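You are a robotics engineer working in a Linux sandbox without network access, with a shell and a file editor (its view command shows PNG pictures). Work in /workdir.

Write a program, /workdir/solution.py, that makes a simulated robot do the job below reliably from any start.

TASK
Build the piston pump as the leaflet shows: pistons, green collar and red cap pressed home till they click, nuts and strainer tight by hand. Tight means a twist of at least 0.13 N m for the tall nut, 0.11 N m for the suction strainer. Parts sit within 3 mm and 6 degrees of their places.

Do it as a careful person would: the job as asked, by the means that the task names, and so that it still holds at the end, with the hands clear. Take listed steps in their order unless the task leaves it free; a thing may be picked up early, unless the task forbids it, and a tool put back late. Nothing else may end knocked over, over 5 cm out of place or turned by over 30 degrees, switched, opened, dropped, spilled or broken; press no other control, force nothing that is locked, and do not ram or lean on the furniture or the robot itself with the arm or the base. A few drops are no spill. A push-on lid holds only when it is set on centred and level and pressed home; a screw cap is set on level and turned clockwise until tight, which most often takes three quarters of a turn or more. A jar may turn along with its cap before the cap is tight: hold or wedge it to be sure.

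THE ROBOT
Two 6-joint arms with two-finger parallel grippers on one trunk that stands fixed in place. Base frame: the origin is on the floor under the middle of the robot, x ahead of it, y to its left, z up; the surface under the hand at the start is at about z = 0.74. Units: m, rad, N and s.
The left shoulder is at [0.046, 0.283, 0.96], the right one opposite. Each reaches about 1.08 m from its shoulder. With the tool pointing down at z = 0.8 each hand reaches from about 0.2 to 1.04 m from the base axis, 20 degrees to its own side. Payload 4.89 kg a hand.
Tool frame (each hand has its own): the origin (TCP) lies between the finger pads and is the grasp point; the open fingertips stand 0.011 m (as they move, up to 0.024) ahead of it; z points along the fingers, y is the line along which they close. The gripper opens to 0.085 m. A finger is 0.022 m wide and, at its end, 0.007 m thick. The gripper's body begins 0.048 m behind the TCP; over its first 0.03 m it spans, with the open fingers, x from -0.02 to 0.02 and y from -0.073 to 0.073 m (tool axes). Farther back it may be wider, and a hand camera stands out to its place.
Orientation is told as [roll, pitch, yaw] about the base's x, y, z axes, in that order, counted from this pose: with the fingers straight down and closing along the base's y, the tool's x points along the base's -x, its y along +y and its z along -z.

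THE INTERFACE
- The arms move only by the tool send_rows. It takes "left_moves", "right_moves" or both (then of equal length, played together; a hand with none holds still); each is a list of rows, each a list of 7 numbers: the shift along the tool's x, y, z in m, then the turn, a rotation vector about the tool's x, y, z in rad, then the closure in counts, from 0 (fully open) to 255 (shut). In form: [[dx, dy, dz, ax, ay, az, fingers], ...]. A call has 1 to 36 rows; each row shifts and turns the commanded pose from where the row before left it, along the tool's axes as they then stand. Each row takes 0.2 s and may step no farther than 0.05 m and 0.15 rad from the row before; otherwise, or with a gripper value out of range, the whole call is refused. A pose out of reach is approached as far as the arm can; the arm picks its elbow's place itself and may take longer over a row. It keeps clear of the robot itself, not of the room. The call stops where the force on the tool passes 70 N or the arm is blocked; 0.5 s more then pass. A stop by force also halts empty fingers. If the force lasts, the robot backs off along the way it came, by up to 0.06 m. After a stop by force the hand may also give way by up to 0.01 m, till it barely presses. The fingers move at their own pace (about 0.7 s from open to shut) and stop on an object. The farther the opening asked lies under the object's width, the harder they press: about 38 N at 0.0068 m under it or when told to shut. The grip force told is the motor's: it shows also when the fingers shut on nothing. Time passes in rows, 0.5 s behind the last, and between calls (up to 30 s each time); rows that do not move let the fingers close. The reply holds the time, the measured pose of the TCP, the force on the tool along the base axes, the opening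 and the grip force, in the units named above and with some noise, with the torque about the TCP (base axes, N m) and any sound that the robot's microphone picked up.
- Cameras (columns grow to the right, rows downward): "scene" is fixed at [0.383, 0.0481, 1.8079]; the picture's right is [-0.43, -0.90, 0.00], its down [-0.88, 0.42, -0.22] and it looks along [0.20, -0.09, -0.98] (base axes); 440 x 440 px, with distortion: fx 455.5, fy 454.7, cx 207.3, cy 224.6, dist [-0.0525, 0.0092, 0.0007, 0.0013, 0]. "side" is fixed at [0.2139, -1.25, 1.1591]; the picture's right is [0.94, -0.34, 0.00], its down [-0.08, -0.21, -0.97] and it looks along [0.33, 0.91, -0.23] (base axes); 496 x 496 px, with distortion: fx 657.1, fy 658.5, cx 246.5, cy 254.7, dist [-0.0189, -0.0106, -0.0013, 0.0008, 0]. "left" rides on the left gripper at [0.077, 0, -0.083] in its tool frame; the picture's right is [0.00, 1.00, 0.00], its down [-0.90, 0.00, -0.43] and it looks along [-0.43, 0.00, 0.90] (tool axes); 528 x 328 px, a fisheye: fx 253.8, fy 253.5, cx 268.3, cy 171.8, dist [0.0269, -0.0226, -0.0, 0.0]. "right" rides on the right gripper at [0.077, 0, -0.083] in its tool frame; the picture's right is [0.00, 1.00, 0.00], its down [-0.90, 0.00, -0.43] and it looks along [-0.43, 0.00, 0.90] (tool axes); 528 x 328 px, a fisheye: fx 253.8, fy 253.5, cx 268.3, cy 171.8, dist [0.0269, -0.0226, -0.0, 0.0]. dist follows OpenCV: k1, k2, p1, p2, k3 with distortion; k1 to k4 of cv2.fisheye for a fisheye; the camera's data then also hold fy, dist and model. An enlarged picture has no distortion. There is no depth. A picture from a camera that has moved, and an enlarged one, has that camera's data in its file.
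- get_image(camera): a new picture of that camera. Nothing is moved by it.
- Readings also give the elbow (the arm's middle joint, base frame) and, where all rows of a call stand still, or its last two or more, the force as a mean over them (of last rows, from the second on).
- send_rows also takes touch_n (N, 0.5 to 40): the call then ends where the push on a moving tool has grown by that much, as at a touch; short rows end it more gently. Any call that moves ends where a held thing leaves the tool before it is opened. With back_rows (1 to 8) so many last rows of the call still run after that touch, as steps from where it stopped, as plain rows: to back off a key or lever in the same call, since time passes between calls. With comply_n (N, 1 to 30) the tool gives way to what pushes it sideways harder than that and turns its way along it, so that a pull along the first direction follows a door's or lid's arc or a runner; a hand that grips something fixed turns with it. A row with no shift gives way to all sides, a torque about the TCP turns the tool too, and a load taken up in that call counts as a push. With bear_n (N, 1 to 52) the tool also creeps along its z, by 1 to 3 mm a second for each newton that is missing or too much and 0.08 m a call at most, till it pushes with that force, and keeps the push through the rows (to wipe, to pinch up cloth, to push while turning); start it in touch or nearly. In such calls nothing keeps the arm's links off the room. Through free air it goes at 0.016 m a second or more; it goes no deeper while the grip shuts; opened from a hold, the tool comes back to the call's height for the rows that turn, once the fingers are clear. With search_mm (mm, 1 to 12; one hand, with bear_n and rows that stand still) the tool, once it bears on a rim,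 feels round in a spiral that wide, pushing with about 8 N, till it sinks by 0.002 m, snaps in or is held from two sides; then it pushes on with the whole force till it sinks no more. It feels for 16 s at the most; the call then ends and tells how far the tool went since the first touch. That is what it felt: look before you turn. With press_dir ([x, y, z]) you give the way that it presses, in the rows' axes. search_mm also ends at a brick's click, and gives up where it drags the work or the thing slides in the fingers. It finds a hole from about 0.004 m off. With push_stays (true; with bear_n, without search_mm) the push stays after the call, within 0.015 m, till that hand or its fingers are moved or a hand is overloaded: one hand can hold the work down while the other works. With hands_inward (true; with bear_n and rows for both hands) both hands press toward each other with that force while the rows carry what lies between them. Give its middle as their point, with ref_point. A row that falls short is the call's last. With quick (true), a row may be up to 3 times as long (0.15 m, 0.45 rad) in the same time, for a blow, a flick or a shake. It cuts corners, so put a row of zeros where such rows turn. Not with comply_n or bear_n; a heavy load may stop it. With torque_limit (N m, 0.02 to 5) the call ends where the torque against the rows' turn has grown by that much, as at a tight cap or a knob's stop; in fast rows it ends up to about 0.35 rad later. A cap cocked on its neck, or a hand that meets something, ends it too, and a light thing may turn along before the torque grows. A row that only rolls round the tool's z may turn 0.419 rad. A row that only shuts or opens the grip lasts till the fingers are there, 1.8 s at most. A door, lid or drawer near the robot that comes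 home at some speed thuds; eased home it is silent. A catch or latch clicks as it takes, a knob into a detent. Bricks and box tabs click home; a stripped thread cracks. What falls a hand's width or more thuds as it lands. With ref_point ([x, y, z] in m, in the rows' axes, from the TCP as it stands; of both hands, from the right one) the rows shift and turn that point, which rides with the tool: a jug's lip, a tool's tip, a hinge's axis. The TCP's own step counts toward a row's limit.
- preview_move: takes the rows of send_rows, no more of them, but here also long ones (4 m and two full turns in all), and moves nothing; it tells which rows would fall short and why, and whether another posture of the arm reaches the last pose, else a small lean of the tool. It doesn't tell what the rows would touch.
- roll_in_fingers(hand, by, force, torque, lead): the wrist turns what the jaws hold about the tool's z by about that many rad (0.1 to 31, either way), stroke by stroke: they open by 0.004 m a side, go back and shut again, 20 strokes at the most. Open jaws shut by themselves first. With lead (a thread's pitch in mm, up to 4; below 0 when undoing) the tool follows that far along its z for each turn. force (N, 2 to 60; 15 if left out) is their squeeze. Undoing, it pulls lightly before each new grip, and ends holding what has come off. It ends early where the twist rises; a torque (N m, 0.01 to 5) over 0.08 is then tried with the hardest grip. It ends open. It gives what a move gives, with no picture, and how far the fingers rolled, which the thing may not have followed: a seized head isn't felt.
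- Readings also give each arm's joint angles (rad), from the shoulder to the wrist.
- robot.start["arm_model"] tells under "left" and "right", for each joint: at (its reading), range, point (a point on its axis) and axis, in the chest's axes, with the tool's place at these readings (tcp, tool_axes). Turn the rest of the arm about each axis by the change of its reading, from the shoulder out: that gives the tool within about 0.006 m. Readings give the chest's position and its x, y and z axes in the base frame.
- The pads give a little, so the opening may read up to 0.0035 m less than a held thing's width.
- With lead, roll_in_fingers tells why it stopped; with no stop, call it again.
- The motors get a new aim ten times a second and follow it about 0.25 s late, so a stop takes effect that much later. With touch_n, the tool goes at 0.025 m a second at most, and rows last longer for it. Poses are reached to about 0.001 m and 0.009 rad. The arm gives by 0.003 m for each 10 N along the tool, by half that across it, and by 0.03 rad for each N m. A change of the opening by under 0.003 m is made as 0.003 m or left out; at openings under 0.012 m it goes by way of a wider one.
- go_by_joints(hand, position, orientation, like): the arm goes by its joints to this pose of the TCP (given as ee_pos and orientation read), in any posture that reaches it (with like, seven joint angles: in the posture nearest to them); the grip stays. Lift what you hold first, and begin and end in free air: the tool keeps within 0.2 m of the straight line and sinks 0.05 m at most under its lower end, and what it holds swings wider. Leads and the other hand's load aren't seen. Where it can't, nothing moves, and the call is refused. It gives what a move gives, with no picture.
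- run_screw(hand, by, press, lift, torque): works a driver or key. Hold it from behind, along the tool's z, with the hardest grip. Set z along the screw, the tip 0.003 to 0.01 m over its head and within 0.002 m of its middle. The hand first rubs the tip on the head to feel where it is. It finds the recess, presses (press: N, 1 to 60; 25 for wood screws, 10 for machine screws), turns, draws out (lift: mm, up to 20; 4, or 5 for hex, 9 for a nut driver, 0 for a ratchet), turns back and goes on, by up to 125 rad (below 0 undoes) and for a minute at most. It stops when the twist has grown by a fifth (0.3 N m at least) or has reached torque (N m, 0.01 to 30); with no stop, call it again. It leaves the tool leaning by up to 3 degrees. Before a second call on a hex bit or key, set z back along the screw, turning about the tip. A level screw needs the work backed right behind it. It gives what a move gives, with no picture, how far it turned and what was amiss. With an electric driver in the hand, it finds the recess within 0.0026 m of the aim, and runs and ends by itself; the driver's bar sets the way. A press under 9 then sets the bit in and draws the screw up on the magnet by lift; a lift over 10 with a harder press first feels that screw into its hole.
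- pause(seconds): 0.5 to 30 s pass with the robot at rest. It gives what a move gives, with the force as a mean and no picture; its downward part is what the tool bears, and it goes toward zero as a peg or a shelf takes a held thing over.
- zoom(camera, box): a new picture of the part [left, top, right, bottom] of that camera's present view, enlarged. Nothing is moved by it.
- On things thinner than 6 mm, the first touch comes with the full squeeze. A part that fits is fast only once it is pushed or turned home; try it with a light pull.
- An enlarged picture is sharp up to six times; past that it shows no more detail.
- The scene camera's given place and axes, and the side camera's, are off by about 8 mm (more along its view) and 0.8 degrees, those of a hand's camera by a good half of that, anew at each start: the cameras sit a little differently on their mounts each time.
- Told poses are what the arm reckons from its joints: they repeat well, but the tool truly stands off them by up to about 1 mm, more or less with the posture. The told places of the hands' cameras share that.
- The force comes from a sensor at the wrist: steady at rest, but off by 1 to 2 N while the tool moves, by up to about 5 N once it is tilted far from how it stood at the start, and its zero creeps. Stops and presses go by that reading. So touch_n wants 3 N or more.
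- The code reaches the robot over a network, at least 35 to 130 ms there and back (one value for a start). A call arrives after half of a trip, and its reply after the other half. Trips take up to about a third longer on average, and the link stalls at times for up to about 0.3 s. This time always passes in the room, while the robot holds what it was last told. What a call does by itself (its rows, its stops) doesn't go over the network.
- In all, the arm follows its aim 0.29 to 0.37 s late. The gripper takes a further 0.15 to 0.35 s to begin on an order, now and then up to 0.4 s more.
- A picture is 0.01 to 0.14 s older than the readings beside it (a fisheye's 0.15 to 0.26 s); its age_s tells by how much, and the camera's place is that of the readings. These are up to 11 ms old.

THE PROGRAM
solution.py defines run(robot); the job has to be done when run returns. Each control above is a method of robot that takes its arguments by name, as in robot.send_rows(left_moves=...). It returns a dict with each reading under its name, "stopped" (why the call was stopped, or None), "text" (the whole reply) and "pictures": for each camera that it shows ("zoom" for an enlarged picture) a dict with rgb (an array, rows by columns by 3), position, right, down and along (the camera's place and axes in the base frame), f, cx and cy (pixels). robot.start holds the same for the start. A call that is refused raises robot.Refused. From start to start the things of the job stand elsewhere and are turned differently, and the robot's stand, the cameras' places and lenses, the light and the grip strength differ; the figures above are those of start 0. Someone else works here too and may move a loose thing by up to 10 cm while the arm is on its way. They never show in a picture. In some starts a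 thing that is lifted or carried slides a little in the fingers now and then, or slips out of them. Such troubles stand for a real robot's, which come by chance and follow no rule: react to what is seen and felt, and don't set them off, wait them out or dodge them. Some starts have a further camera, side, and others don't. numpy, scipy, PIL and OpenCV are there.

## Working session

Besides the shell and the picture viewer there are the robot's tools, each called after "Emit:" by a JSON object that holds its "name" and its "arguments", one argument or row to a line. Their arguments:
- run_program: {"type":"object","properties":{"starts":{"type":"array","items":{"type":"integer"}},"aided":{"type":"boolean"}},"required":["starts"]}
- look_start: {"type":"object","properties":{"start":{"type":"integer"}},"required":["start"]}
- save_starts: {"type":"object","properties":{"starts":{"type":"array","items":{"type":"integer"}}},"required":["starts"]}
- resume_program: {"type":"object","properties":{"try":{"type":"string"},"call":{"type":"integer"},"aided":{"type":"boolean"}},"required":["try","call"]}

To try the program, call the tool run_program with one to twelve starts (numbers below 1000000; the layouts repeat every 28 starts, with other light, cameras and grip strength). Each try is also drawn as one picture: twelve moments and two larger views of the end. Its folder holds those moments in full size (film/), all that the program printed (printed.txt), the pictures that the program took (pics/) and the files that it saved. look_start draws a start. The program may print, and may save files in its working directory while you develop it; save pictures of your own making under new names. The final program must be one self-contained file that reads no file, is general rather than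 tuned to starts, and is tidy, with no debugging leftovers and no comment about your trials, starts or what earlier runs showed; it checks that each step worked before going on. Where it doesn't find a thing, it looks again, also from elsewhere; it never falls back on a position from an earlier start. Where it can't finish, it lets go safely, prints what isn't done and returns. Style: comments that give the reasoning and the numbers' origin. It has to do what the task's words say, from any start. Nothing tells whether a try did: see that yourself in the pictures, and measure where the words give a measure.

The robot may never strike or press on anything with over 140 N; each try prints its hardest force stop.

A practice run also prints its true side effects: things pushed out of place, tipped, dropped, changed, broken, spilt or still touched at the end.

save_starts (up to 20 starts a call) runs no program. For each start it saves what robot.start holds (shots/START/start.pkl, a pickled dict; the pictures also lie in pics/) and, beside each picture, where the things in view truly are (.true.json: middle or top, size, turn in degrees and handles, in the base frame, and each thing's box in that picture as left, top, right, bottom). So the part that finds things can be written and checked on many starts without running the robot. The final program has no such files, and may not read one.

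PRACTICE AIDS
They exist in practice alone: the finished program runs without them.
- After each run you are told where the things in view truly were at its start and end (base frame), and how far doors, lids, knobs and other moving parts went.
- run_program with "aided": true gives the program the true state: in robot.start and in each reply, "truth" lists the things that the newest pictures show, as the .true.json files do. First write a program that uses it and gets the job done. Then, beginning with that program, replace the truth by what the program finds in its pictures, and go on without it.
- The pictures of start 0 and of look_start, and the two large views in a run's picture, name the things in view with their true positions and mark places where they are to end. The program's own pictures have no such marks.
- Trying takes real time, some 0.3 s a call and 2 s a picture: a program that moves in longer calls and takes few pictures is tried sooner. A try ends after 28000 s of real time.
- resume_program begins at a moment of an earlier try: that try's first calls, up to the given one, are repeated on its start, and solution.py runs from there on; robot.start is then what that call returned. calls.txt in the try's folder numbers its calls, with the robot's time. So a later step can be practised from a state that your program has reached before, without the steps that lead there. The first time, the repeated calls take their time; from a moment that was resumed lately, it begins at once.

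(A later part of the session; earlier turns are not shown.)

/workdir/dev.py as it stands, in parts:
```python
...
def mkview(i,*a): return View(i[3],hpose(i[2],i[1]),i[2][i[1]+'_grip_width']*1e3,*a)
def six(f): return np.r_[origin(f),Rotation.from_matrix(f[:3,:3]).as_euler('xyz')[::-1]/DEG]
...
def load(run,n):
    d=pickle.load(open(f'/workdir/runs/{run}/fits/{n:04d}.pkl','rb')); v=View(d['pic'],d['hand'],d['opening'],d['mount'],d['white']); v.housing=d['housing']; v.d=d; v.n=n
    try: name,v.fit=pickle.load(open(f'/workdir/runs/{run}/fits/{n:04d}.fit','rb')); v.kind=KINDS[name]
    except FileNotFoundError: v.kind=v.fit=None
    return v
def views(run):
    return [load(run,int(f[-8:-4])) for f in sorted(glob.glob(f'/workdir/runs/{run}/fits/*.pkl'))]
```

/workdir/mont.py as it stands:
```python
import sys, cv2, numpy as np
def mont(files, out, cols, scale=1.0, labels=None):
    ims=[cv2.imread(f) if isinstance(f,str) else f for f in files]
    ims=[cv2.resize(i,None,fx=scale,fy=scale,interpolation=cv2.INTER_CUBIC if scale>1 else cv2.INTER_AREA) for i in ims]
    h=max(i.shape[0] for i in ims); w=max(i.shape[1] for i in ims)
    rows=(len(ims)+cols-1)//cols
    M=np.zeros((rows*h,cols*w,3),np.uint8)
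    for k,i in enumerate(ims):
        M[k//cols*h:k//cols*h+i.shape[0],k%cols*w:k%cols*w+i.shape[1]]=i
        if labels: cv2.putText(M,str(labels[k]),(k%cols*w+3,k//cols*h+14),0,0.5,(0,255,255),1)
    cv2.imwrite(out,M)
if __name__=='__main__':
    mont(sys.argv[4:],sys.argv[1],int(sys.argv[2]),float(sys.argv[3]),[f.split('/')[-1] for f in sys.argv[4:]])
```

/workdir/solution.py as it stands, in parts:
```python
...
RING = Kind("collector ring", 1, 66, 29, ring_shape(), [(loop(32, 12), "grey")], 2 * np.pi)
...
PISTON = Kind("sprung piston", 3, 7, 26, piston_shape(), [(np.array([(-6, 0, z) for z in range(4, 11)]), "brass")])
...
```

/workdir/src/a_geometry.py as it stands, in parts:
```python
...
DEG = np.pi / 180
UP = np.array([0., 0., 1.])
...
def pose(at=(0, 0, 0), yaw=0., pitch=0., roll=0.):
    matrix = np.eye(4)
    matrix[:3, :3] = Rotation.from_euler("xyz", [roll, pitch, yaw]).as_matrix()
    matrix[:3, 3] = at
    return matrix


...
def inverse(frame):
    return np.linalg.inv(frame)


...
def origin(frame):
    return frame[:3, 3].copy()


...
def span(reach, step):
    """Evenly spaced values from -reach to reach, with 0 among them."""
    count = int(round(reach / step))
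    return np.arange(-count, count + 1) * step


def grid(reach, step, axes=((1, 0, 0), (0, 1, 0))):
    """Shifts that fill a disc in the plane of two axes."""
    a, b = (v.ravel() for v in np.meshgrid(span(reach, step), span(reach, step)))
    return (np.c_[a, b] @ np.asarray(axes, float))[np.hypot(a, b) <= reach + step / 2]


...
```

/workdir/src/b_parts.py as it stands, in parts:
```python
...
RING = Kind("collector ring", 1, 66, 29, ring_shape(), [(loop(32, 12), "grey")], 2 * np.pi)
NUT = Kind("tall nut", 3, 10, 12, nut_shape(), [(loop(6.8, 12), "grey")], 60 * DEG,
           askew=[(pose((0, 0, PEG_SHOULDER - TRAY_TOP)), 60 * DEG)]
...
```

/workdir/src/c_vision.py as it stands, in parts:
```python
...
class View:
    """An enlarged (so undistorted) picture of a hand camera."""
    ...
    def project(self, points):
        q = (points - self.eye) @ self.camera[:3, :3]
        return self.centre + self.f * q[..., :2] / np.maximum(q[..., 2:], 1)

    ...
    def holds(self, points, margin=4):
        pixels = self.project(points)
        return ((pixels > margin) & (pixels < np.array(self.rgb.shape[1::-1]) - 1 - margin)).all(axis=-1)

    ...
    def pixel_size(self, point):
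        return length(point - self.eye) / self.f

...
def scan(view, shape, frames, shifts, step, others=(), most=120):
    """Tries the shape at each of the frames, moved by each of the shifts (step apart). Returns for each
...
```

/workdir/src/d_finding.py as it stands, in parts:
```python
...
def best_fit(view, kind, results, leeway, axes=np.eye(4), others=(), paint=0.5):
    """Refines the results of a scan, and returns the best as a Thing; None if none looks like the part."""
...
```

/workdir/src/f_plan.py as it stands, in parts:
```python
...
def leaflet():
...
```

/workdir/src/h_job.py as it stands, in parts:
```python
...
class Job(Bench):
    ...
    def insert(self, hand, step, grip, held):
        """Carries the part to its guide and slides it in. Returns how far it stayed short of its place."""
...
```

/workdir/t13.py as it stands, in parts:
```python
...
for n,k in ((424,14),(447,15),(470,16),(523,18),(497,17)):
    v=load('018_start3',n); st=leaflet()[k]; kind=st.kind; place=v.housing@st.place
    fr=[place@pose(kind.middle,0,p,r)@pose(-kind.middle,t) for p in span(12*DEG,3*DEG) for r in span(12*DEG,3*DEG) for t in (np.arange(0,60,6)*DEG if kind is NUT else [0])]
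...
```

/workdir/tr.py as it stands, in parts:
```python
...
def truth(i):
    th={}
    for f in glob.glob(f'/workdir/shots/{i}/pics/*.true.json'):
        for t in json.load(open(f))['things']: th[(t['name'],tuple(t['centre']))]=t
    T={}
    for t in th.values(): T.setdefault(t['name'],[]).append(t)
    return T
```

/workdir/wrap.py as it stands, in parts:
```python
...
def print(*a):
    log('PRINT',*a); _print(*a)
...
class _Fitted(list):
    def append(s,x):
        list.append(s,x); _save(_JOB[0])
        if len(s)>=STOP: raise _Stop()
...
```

View /workdir/v/a.png

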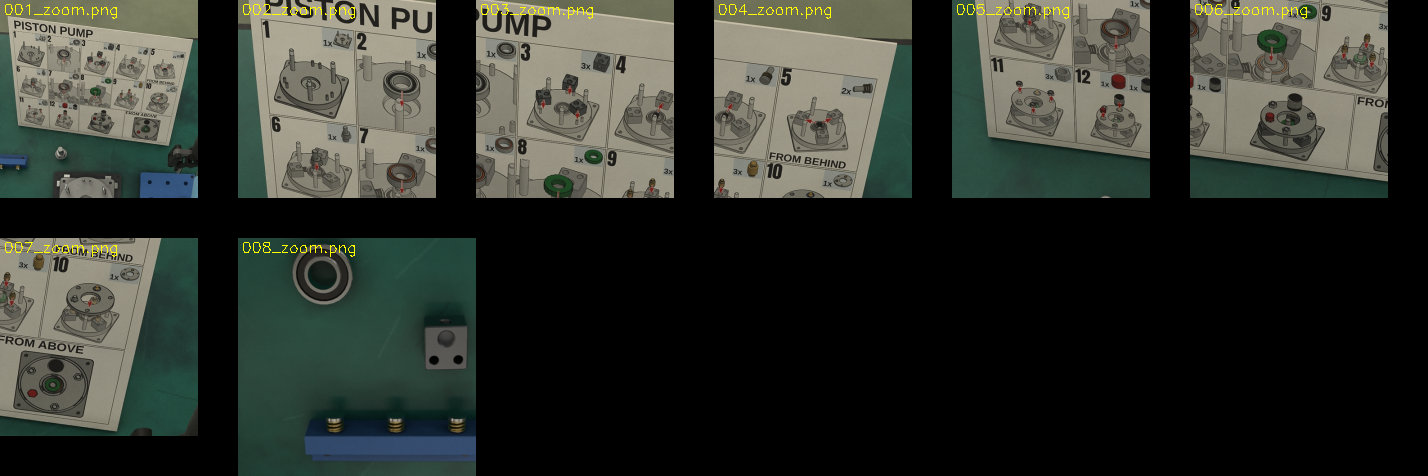

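View /workdir/v/b.png

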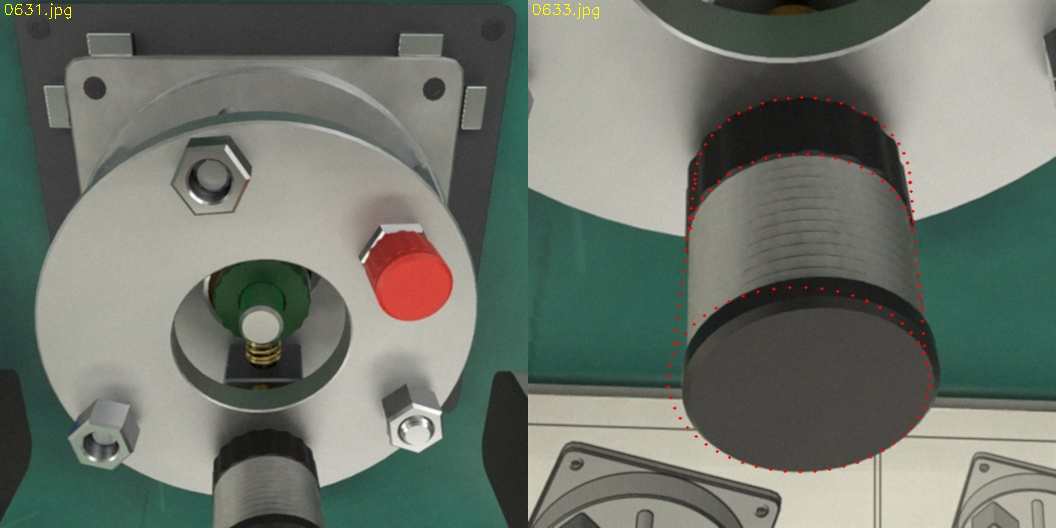

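```bash
cd /workdir && cat dev.py && cat > t14.py <<'EOF'
from dev import *
import glob
for run in ['018_start3','019_start3','020_start3']:
    for f in sorted(glob.glob(f'runs/{run}/fits/*.pkl')):
        n=int(f[-8:-4]); d=pickle.load(open(f,'rb'))
        if d['fitted']<13: continue
        v,H=load(run,n)[:2] if False else (None,None)
        v=View(d['pic'],d['hand'],d['opening'],d['mount'],d['white']); H=d['housing']
        p=origin(inverse(H)@d['hand'])
        if np.linalg.norm(p-[-26,0,168])>5 or v.pixel_size(origin(H))<0.3: continue
        place=H@leaflet()[13].place
        res=scan(v,RING.shape,[place@pose(pitch=a,roll=b) for a in span(6*DEG,2*DEG) for b in span(6*DEG,2*DEG)],np.vstack([grid(1,1)+UP*z for z in range(-2,7)]),1)
        t=best_fit(v,RING,res[:2],[1,1,3,.05,.05,.02],paint=0)
        print(run,n,d['fitted'],round(t.quality,2),six(inverse(H)@t.frame))
EOF
python3 t14.py
```

```text
import glob,pickle,time,cv2,numpy as np
from mont import mont
np.set_printoptions(suppress=True,linewidth=170,precision=2)
exec(''.join(open(f).read() for f in sorted(glob.glob('/workdir/src/[a-z]_*.py'))))
def over(view,shape,frame,others=(),scale=1,im=None,col=(0,0,255)):
    if im is None: im=cv2.resize(view.rgb.astype(np.uint8)[...,::-1],None,fx=scale,fy=scale,interpolation=cv2.INTER_CUBIC)
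    P,_=shape.seen(frame,view,others)
    for u in (view.project(apply(frame,P))+.5)*scale-.5: cv2.circle(im,(int(u[0]*16),int(u[1]*16)),14,col,-1,cv2.LINE_AA,4)
    return im
def hpose(r,h):
    o=r[h+'_orientation']; return pose(np.array(r[h+'_ee_pos'])*1e3,o[2],o[1],o[0])
def mkview(i,*a): return View(i[3],hpose(i[2],i[1]),i[2][i[1]+'_grip_width']*1e3,*a)
def six(f): return np.r_[origin(f),Rotation.from_matrix(f[:3,:3]).as_euler('xyz')[::-1]/DEG]
KINDS={k.name:k for k in list(globals().values()) if isinstance(k,Kind)}
def load(run,n):
    d=pickle.load(open(f'/workdir/runs/{run}/fits/{n:04d}.pkl','rb')); v=View(d['pic'],d['hand'],d['opening'],d['mount'],d['white']); v.housing=d['housing']; v.d=d; v.n=n
    try: name,v.fit=pickle.load(open(f'/workdir/runs/{run}/fits/{n:04d}.fit','rb')); v.kind=KINDS[name]
    except FileNotFoundError: v.kind=v.fit=None
    return v
def views(run):
    return [load(run,int(f[-8:-4])) for f in sorted(glob.glob(f'/workdir/runs/{run}/fits/*.pkl'))]
018_start3 395 13 0.74 [ 1.16  0.06 73.87  0.06  0.03 -0.06]
018_start3 397 13 0.73 [ 1.07  0.05 73.9   0.05  0.02 -0.04]
018_start3 422 14 0.72 [ 0.14 -0.17 76.86  0.03  2.77 -5.28]
018_start3 445 15 0.63 [-0.73 -0.62 76.88  0.19  2.19 -4.42]
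018_start3 468 16 0.61 [-0.99 -0.74 76.71  0.1   2.08 -4.25]
018_start3 495 17 0.6 [-0.15 -0.58 76.54  0.32  2.51 -4.1 ]
018_start3 521 18 0.38 [-0.11 -0.92 76.46  0.02  2.08 -4.17]
019_start3 443 14 0.73 [ 1.2   0.45 74.24  0.05  0.04 -0.1 ]
019_start3 490 15 0.66 [-0.04  0.24 75.47  0.07  0.17  0.38]
019_start3 515 16 0.65 [ 0.21 -0.13 74.58  0.5   0.13  0.73]
020_start3 460 14 0.7 [ 0.1  -0.18 76.92  0.03  2.7  -4.99]
020_start3 498 15 0.64 [ 0.1  -0.33 76.51 -0.09  2.5  -4.75]
020_start3 550 16 0.6 [-0.33 -0.81 76.49  0.26  2.03 -4.1 ]
020_start3 579 17 0.56 [ 0.18 -0.41 76.5   0.02  2.55 -4.46]
020_start3 631 18 0.4 [-0.98 -1.32 76.72 -0.12  2.06 -4.38]
```

```bash
cd /workdir && grep -n "^569\|^485" runs/020_start3/log.txt runs/018_start3/log.txt | cut -c1-700; cat tr.py; cat t4.py; ls shots | tr '\n' ' '; ls runs/010_start12 runs/010_start12/pics | head -30
```

```text
runs/020_start3/log.txt:142:485  right=1 c=255 | t900 at[ 27.6 -48.3 122.2  86.4   0.2   0.1] err[0. 0. 0.] F[0.3 1.3 0.9] Tq[-0.16 -0.06  0.04] w16.8 f33.2 || 
runs/020_start3/log.txt:277:569  right=8 bear_n=9 search_mm=3.5 press_dir=[-0. -0.  1.] c=255 | t1033 at[-26.7  39.4 121.2  -0.1   0.1  -0.5] err[ 0.   0.1 -9. ] F[-0.4  1.2  2. ] Tq[-0.26  0.04 -0.03] w19.9 f34.4 || the right tool went since the first touch: [0.0002, 0.0003, -0.0011] / heard: snap / stopped in row 8 (right hand): it sank and bears again, or is held from two sides; the commanded pose is now the measured one EXTRA [('the right tool went since the first touch', [0.0002, 0.0003, -0.0011]), ('heard', 'snap'), ('stopped in row 8 (right hand)', 'it sank and bears again, or is held from two sides; the commanded pose is now the measured one')]
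runs/018_start3/log.txt:288:485  right=8 bear_n=9 search_mm=3.5 press_dir=[-0. -0.  1.] c=255 | t1114 at[-26.   39.  122.5   0.2   0.6   0.8] err[ 0.9 -0.3 -8.5] F[-1.2  0.4  4.2] Tq[-0.04  0.07 -0.01] w19.9 f33.4 || the right tool went since the first touch: [0.0009, 0.0001, -0.0083] / stopped in row 8 (right hand): it sank and bears again, or is held from two sides; the commanded pose is now the measured one EXTRA [('the right tool went since the first touch', [0.0009, 0.0001, -0.0083]), ('stopped in row 8 (right hand)', 'it sank and bears again, or is held from two sides; the commanded pose is now the measured one')]
import json,glob,numpy as np
def truth(i):
    th={}
    for f in glob.glob(f'/workdir/shots/{i}/pics/*.true.json'):
        for t in json.load(open(f))['things']: th[(t['name'],tuple(t['centre']))]=t
    T={}
    for t in th.values(): T.setdefault(t['name'],[]).append(t)
    return T
from dev import *
import sys
ims=[]
for d in sorted(glob.glob('runs/010*/data.pkl')):
    H,T,idx=pickle.load(open(d,'rb')); cal=pickle.load(open(d.replace('data','cal'),'rb')); al=[]; t0=time.time()
    for i in idx:
        if i[0]!='survey': continue
        m,h,w=cal[i[1]]; v=mkview(i,m,w)
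        th,bl=things_in(v,h,ON_THE_BENCH+[RACK]); al+=th
        im=v.rgb.astype(np.uint8)[...,::-1].copy()
        for t in distinct(th):
            over(v,t.kind.shape,t.frame,im=im); u=v.project(t.middle); cv2.putText(im,f'{t.kind.name[-7:]} {t.quality:.2f}',(int(u[0])-40,int(u[1])-22),0,.55,(0,255,255),1)
        if d[14:16]==sys.argv[1]: ims.append(im)
    print(d,round(time.time()-t0,1))
    print('  ',[(t.kind.name[-8:],round(t.quality,2),round(min([length((np.array(q['centre'])*1e3-t.middle)[:2]) for q in T.get(t.kind.name,[])],default=-1)),round(tilt_of(t.frame)/DEG))+((origin(t.frame)-origin(h),round(yaw_of(t.frame)/DEG,1)) if t.kind is RACK else ()) for t in distinct(al)])
    print('   rivals',[(t.kind.name[-6:],o.kind.name[-6:],round(o.quality,2)) for t in distinct(al) for o in al if o.overlaps(t) and o.kind is not t.kind])
mont(ims,'v/a.png',4,.75)
0 1 10 11 12 13 14 15 16 17 18 19 2 20 21 22 23 24 25 26 27 3 4 5 6 7 8 9 runs/010_start12:
cal.pkl
calls.txt
data.pkl
film
film.png
pics
printed.txt
solution.py

runs/010_start12/pics:
000_left.json
000_left.png
000_right.json
000_right.png
000_scene.json
000_scene.png
000_side.json
000_side.png
005_zoom.json
005_zoom.png
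008_zoom.json
008_zoom.png
012_zoom.json
012_zoom.png
015_zoom.json
015_zoom.png
019_zoom.json
019_zoom.png
023_zoom.json
```

```bash
cd /workdir && cat > t15.py <<'EOF'
from dev import *
ims=[]
for d in sorted(glob.glob('runs/010*/data.pkl')):
    H,T,idx=pickle.load(open(d,'rb')); cal=pickle.load(open(d.replace('data','cal'),'rb'))
    nuts=np.array([q['centre'] for q in T['tall nut']])*1e3; c=nuts.mean(0); print(d,nuts)
    best=[]
    for i in idx:
        m,h,w=cal[i[1]]; v=mkview(i,m,w)
        if v.holds(nuts,20).all(): best.append((v.pixel_size(c),v))
    best.sort(key=lambda b:b[0])
    for ps,v in best[:2]:
        u=v.project(c); r=int(55/ps); im=cv2.getRectSubPix(v.rgb.astype(np.uint8)[...,::-1].copy(),(2*r,2*r),tuple(map(float,u)))
        ims.append(cv2.resize(im,(400,400),interpolation=cv2.INTER_CUBIC))
mont(ims,'v/a.png',4,1)
EOF
python3 t15.py; python3 - <<'EOF'
import sys; sys.path.insert(0,'/workdir')
from tr import *
for i in range(28):
    T=truth(i); print(i,[ (round(t['centre'][2]*1e3,1),np.round(np.array(t['size'])*1e3).tolist()) for t in T.get('tall nut',[]) if abs(t['centre'][2]-.762)>.0006], [round(t['centre'][2]*1e3) for t in T.get('transfer tube',[])])
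EOF
```

```text
runs/010_start11/data.pkl [[ 569. -247.  762.]
 [ 550. -291.  762.]
 [ 503. -328.  770.]]
runs/010_start12/data.pkl [[ 591. -292.  766.]
 [ 685. -336.  762.]
 [ 648. -353.  762.]]
runs/010_start25/data.pkl [[ 516. -271.  762.]
 [ 454. -233.  770.]
 [ 456. -296.  766.]]
runs/010_start27/data.pkl [[ 723. -392.  762.]
 [ 680. -422.  762.]
 [ 726. -441.  762.]]
0 [] [755, 755, 755]
1 [] [755, 755, 755]
2 [(767.0, [20.0, 17.0, 12.0])] [755, 755, 755]
3 [] [755, 755, 755]
4 [(766.0, [20.0, 17.0, 12.0])] [755, 755, 755]
5 [] [755, 755, 755]
6 [(770.0, [20.0, 17.0, 12.0]), (770.0, [20.0, 17.0, 12.0])] [755, 755, 755]
7 [(770.0, [20.0, 17.0, 12.0])] [755, 755, 755]
8 [(770.0, [20.0, 17.0, 12.0])] [755, 755, 755]
9 [(770.0, [20.0, 17.0, 12.0])] [755, 755, 755]
10 [(770.0, [20.0, 17.0, 12.0])] [755, 755, 755]
11 [(770.0, [20.0, 17.0, 12.0])] [747, 755, 755]
12 [(766.0, [20.0, 17.0, 12.0])] [755, 755, 755]
13 [] [755, 755, 755]
14 [(770.0, [20.0, 17.0, 12.0])] [755, 755, 755]
15 [(770.0, [20.0, 17.0, 12.0])] [755, 755, 755]
16 [] [755, 755, 755]
17 [(770.0, [20.0, 17.0, 12.0])] [755, 755, 755]
18 [(766.0, [20.0, 17.0, 12.0])] [755, 755, 755]
19 [(767.0, [20.0, 17.0, 12.0])] [755, 755, 755]
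20 [(770.0, [20.0, 17.0, 12.0])] [755, 755, 755]
21 [] [755, 755, 755]
22 [] [755, 755, 755]
23 [(770.0, [20.0, 17.0, 12.0])] [755, 755, 755]
24 [(766.0, [20.0, 17.0, 12.0]), (770.0, [20.0, 17.0, 12.0])] [755, 755, 755]
25 [(770.0, [20.0, 17.0, 12.0]), (766.0, [20.0, 17.0, 12.0])] [755, 755, 755]
26 [(770.0, [20.0, 17.0, 12.0])] [755, 755, 755]
27 [] [755, 755, 755]
```

View /workdir/v/a.png

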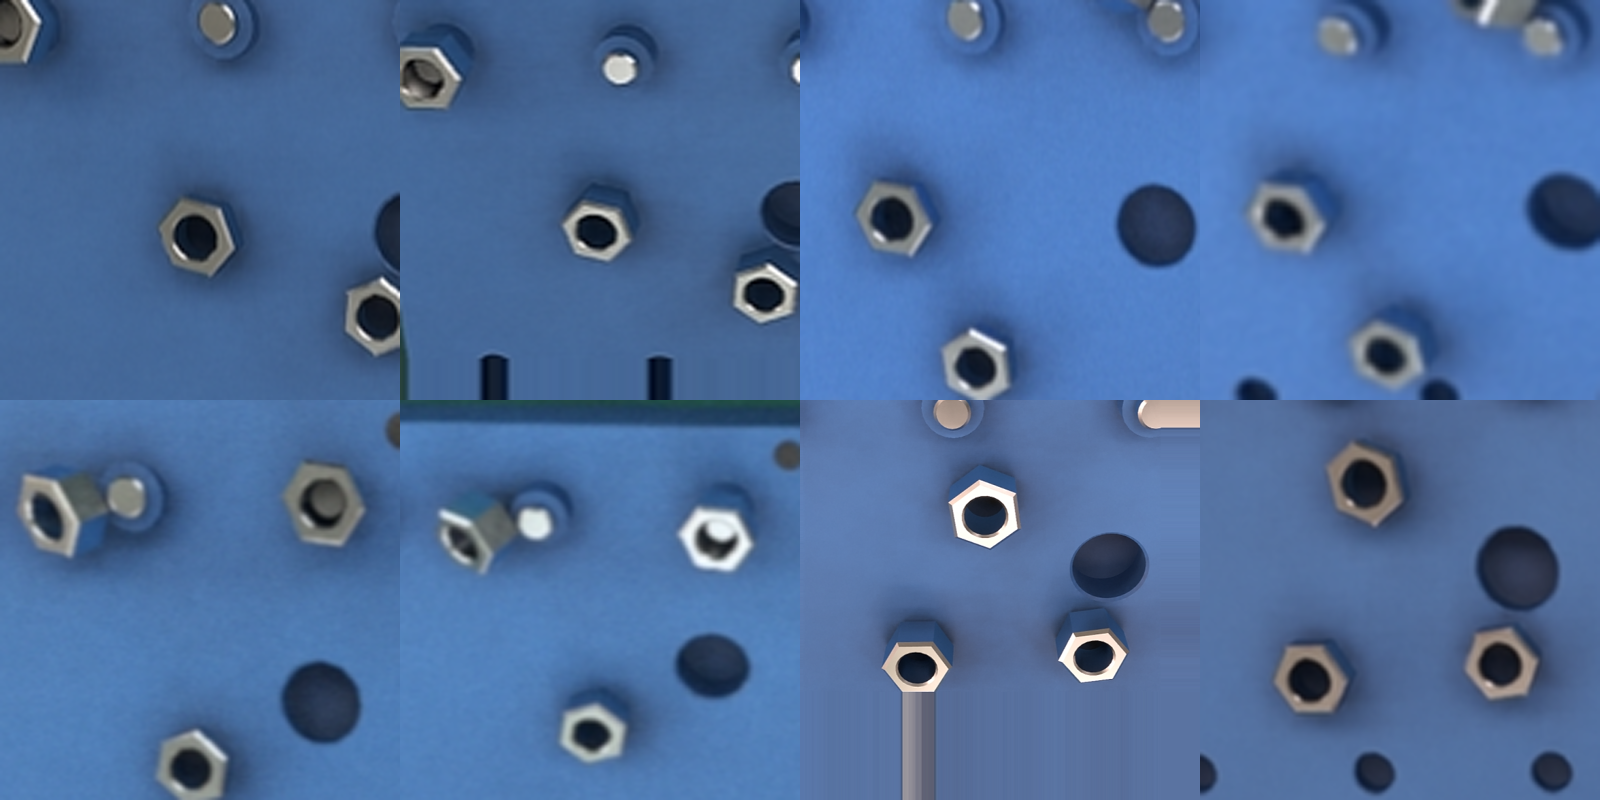

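```bash
cd /workdir && grep -h "sprung piston scan" runs/016_start3/log.txt runs/016_start0/log.txt runs/015_start0/log.txt| cut -c1-170; python3 - <<'EOF'
import pickle
s=pickle.load(open('/workdir/shots/0/start.pkl','rb'))
for k,v in s['arm_model']['right'].items(): print(k,v)
EOF
cat > t16.py <<'EOF'
from dev import *
ims=[]
for run in ['016_start3','016_start0','015_start0']:
    for v in views(run):
        if v.kind is PISTON and v.opening<20 and len(ims)<6:
            ims.append(v.rgb.astype(np.uint8)[...,::-1]); print(run,v.n,v.opening)
mont(ims,'v/a.png',3,1)
EOF
python3 t16.py
```

```text
at [0.13736, -0.02391, 0.0, 1.7469, 1.72299, 1.57045, 0.13771]
range [[-2.96706, 2.96706], [-1.65806, 1.95477], [0.0, 0.0], [0.03491, 2.86234], [-1.15192, 4.76475], [-2.96706, 2.96706], [-3.05433, 3.05433]]
point [[0.06, -0.42, 0.0], [0.0411, -0.2833, 0.0], [0.0411, -0.2833, 0.0], [0.049, -0.4145, 0.4249], [0.4328, -0.3614, 0.3654], [0.4154, -0.2356, 0.3654], [0.5145, -0.2218, 0.2654]]
axis [[0.0, 0.0, 1.0], [-0.137, 0.9906, 0.0], [0.0, 0.0, 0.0], [-0.137, 0.9906, 0.0], [0.137, -0.9906, 0.0], [-0.9906, -0.137, 0.0002], [-0.0002, 0.0003, -1.0]]
slides [False, False, False, False, False, False, False]
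tcp [0.5144, -0.2218, 0.1233]
tool_axes [[-1.0, 0.0003, 0.0002], [0.0003, 1.0, 0.0003], [-0.0002, 0.0003, -1.0]]Traceback (most recent call last):
  File "/workdir/t16.py", line 7, in <module>
    mont(ims,'v/a.png',3,1)
    ~~~~^^^^^^^^^^^^^^^^^^^
  File "/workdir/mont.py", line 5, in mont
    h=max(i.shape[0] for i in ims); w=max(i.shape[1] for i in ims)
ValueError: max() iterable argument is empty
```

View /workdir/v/a.png

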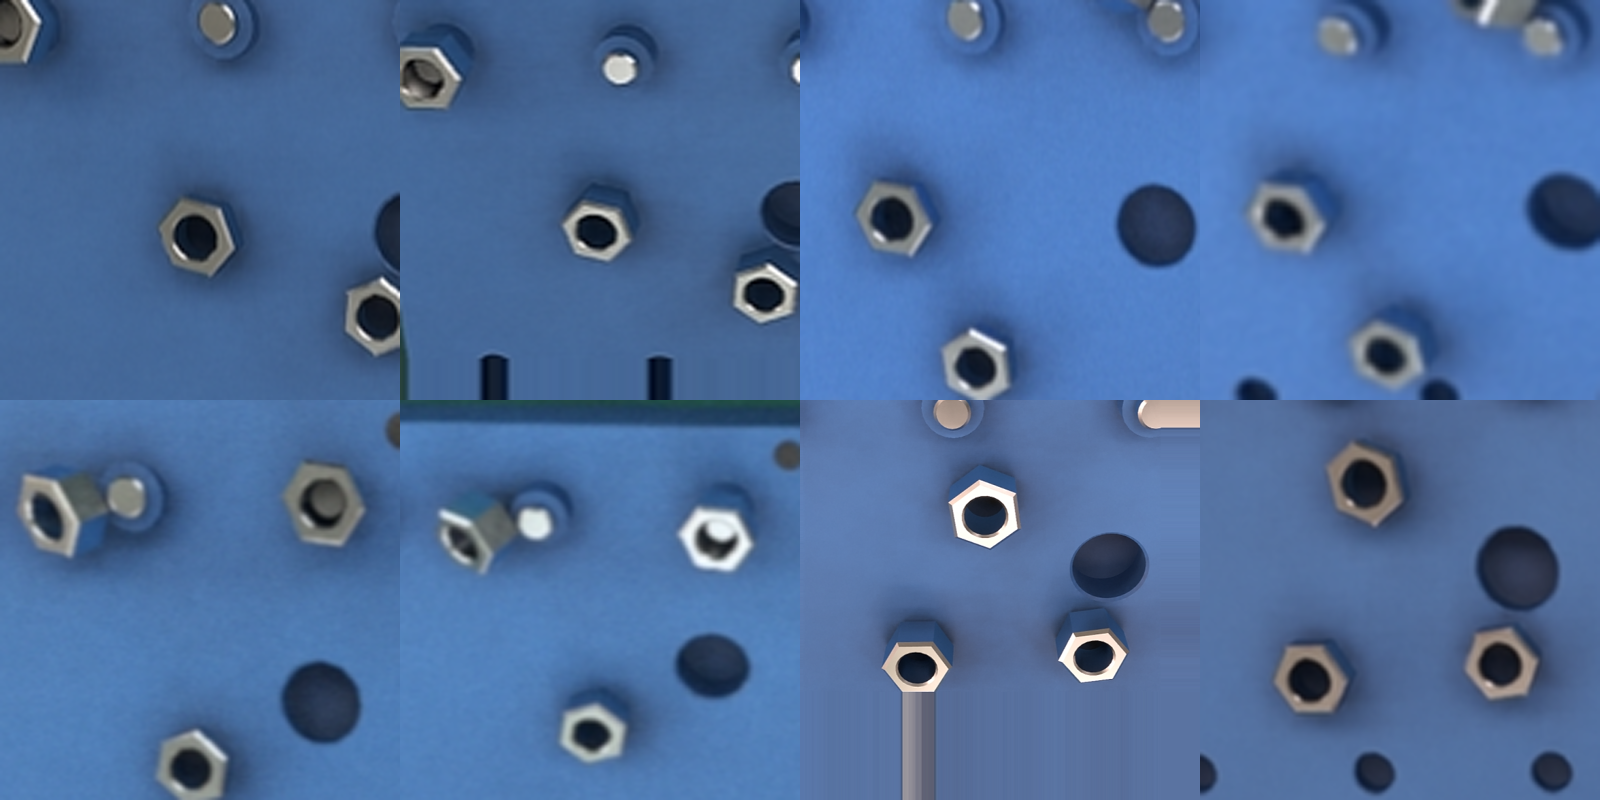

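```bash
cd /workdir && cat > t16.py <<'EOF'
from dev import *
ims=[]
for run in sorted(glob.glob('runs/01[2-7]*')):
    run=run[5:]
    for f in sorted(glob.glob(f'runs/{run}/fits/*.pkl')):
        d=pickle.load(open(f,'rb'))
        if 10<d['opening']<15 and d.get('fitted',4) in (4,5,6):
            print(run,f[-8:-4],d['opening'],d.get('fitted'),six(inverse(d['housing'])@d['hand'])); ims.append(d['pic']['rgb'][...,::-1])
if ims: mont(ims[:6],'v/a.png',3,1)
EOF
python3 t16.py; ls runs/016_start3 runs/017_start3; grep -c . runs/016_start3/log.txt
```

```text
013_start0 0192 14.1 4 [ 79.41 188.6   35.25   0.23 -17.02  -0.11]
013_start0 0195 14.1 4 [ 63.11 189.12  34.35   0.23 -17.02  -0.11]
013_start0 0198 14.1 4 [ -1.28   0.38  91.35  -0.06 -14.09   0.11]
013_start0 0202 14.1 4 [ -1.28  -0.42  66.35  -0.06 -14.09   0.11]
013_start0 0205 14.1 4 [ 12.12  -0.53  67.15  -0.06 -14.09   0.11]
013_start0 0208 14.1 4 [ 16.72  -1.04  66.85  -0.17 -13.18   0.23]
013_start0 0227 14.1 5 [ 79.66 234.9   35.55  -0.   -16.79  -0.4 ]
013_start0 0230 14.1 5 [ 62.76 235.22  34.55   0.06 -16.9   -0.29]
013_start0 0233 14.1 5 [  1.82  -1.72  92.05 120.26 -14.21   0.11]
013_start0 0236 14.1 5 [  1.32  -1.42  66.75 120.26 -13.87  -0.11]
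013_start0 0239 14.1 5 [ -5.77  10.09  67.45 120.32 -13.69   0.  ]
013_start0 0242 14.1 5 [ -8.97  14.69  69.05 120.21 -13.12  -0.11]
013_start0 0261 14.1 6 [ 79.4  280.8   35.45  -0.17 -16.79  -0.  ]
013_start0 0264 14.1 6 [ 63.2  281.52  34.75  -0.06 -16.79   0.11]
013_start0 0267 14.1 6 [   1.72    2.68   92.25 -119.98  -14.21    0.17]
013_start0 0272 14.1 6 [   1.42    1.78   66.75 -119.98  -14.21    0.17]
013_start0 0275 14.1 6 [  -5.89   -9.71   66.85 -119.86  -13.81   -0.23]
013_start0 0278 14.1 6 [  -8.4   -15.21   67.05 -119.81  -13.29   -0.29]
014_start0 0194 14.1 4 [ 16.72  -0.84  66.95  -0.17 -13.29   0.06]
014_start0 0215 14.1 5 [-10.27  16.59  68.45 120.15 -12.89   0.  ]
014_start0 0236 14.1 6 [ -11.    -17.41   66.45 -120.15  -13.01   -0.11]
016_start0 0173 14.1 4 [ 18.54  -0.85  66.7   -0.24 -13.12   0.11]
016_start0 0194 14.1 5 [-10.41  16.37  68.7  120.08 -12.89   0.  ]
016_start3 0170 13.700000000000001 4 [ 19.7   -0.83  67.37  -0.19 -12.61  -0.4 ]
016_start3 0191 14.1 5 [ -9.69  16.26  67.87 119.84 -12.89   0.  ]
016_start3 0214 14.1 6 [  -8.96  -17.32   66.76 -119.81  -12.72   -0.23]
016_start5 0174 14.1 4 [ 20.41   0.96  66.83   0.   -13.01   0.  ]
016_start5 0196 13.700000000000001 5 [ -6.27   9.41  66.63 119.87 -13.06   0.4 ]
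016_start7 0190 13.899999999999999 4 [ 20.78  -0.17  66.52   0.04 -12.43   0.17]
016_start7 0213 13.6 5 [ -9.82  17.31  67.89 119.71 -13.01   0.11]
runs/016_start3:
calls.txt
film
film.png
fits
log.txt
pics
printed.txt
solution.py
state00.pkl
state01.pkl
state02.pkl
state03.pkl
state04.pkl
state05.pkl
state06.pkl
state07.pkl
state08.pkl
state09.pkl

runs/017_start3:
calls.txt
film
film.png
fits
log.txt
pics
printed.txt
solution.py
348
```

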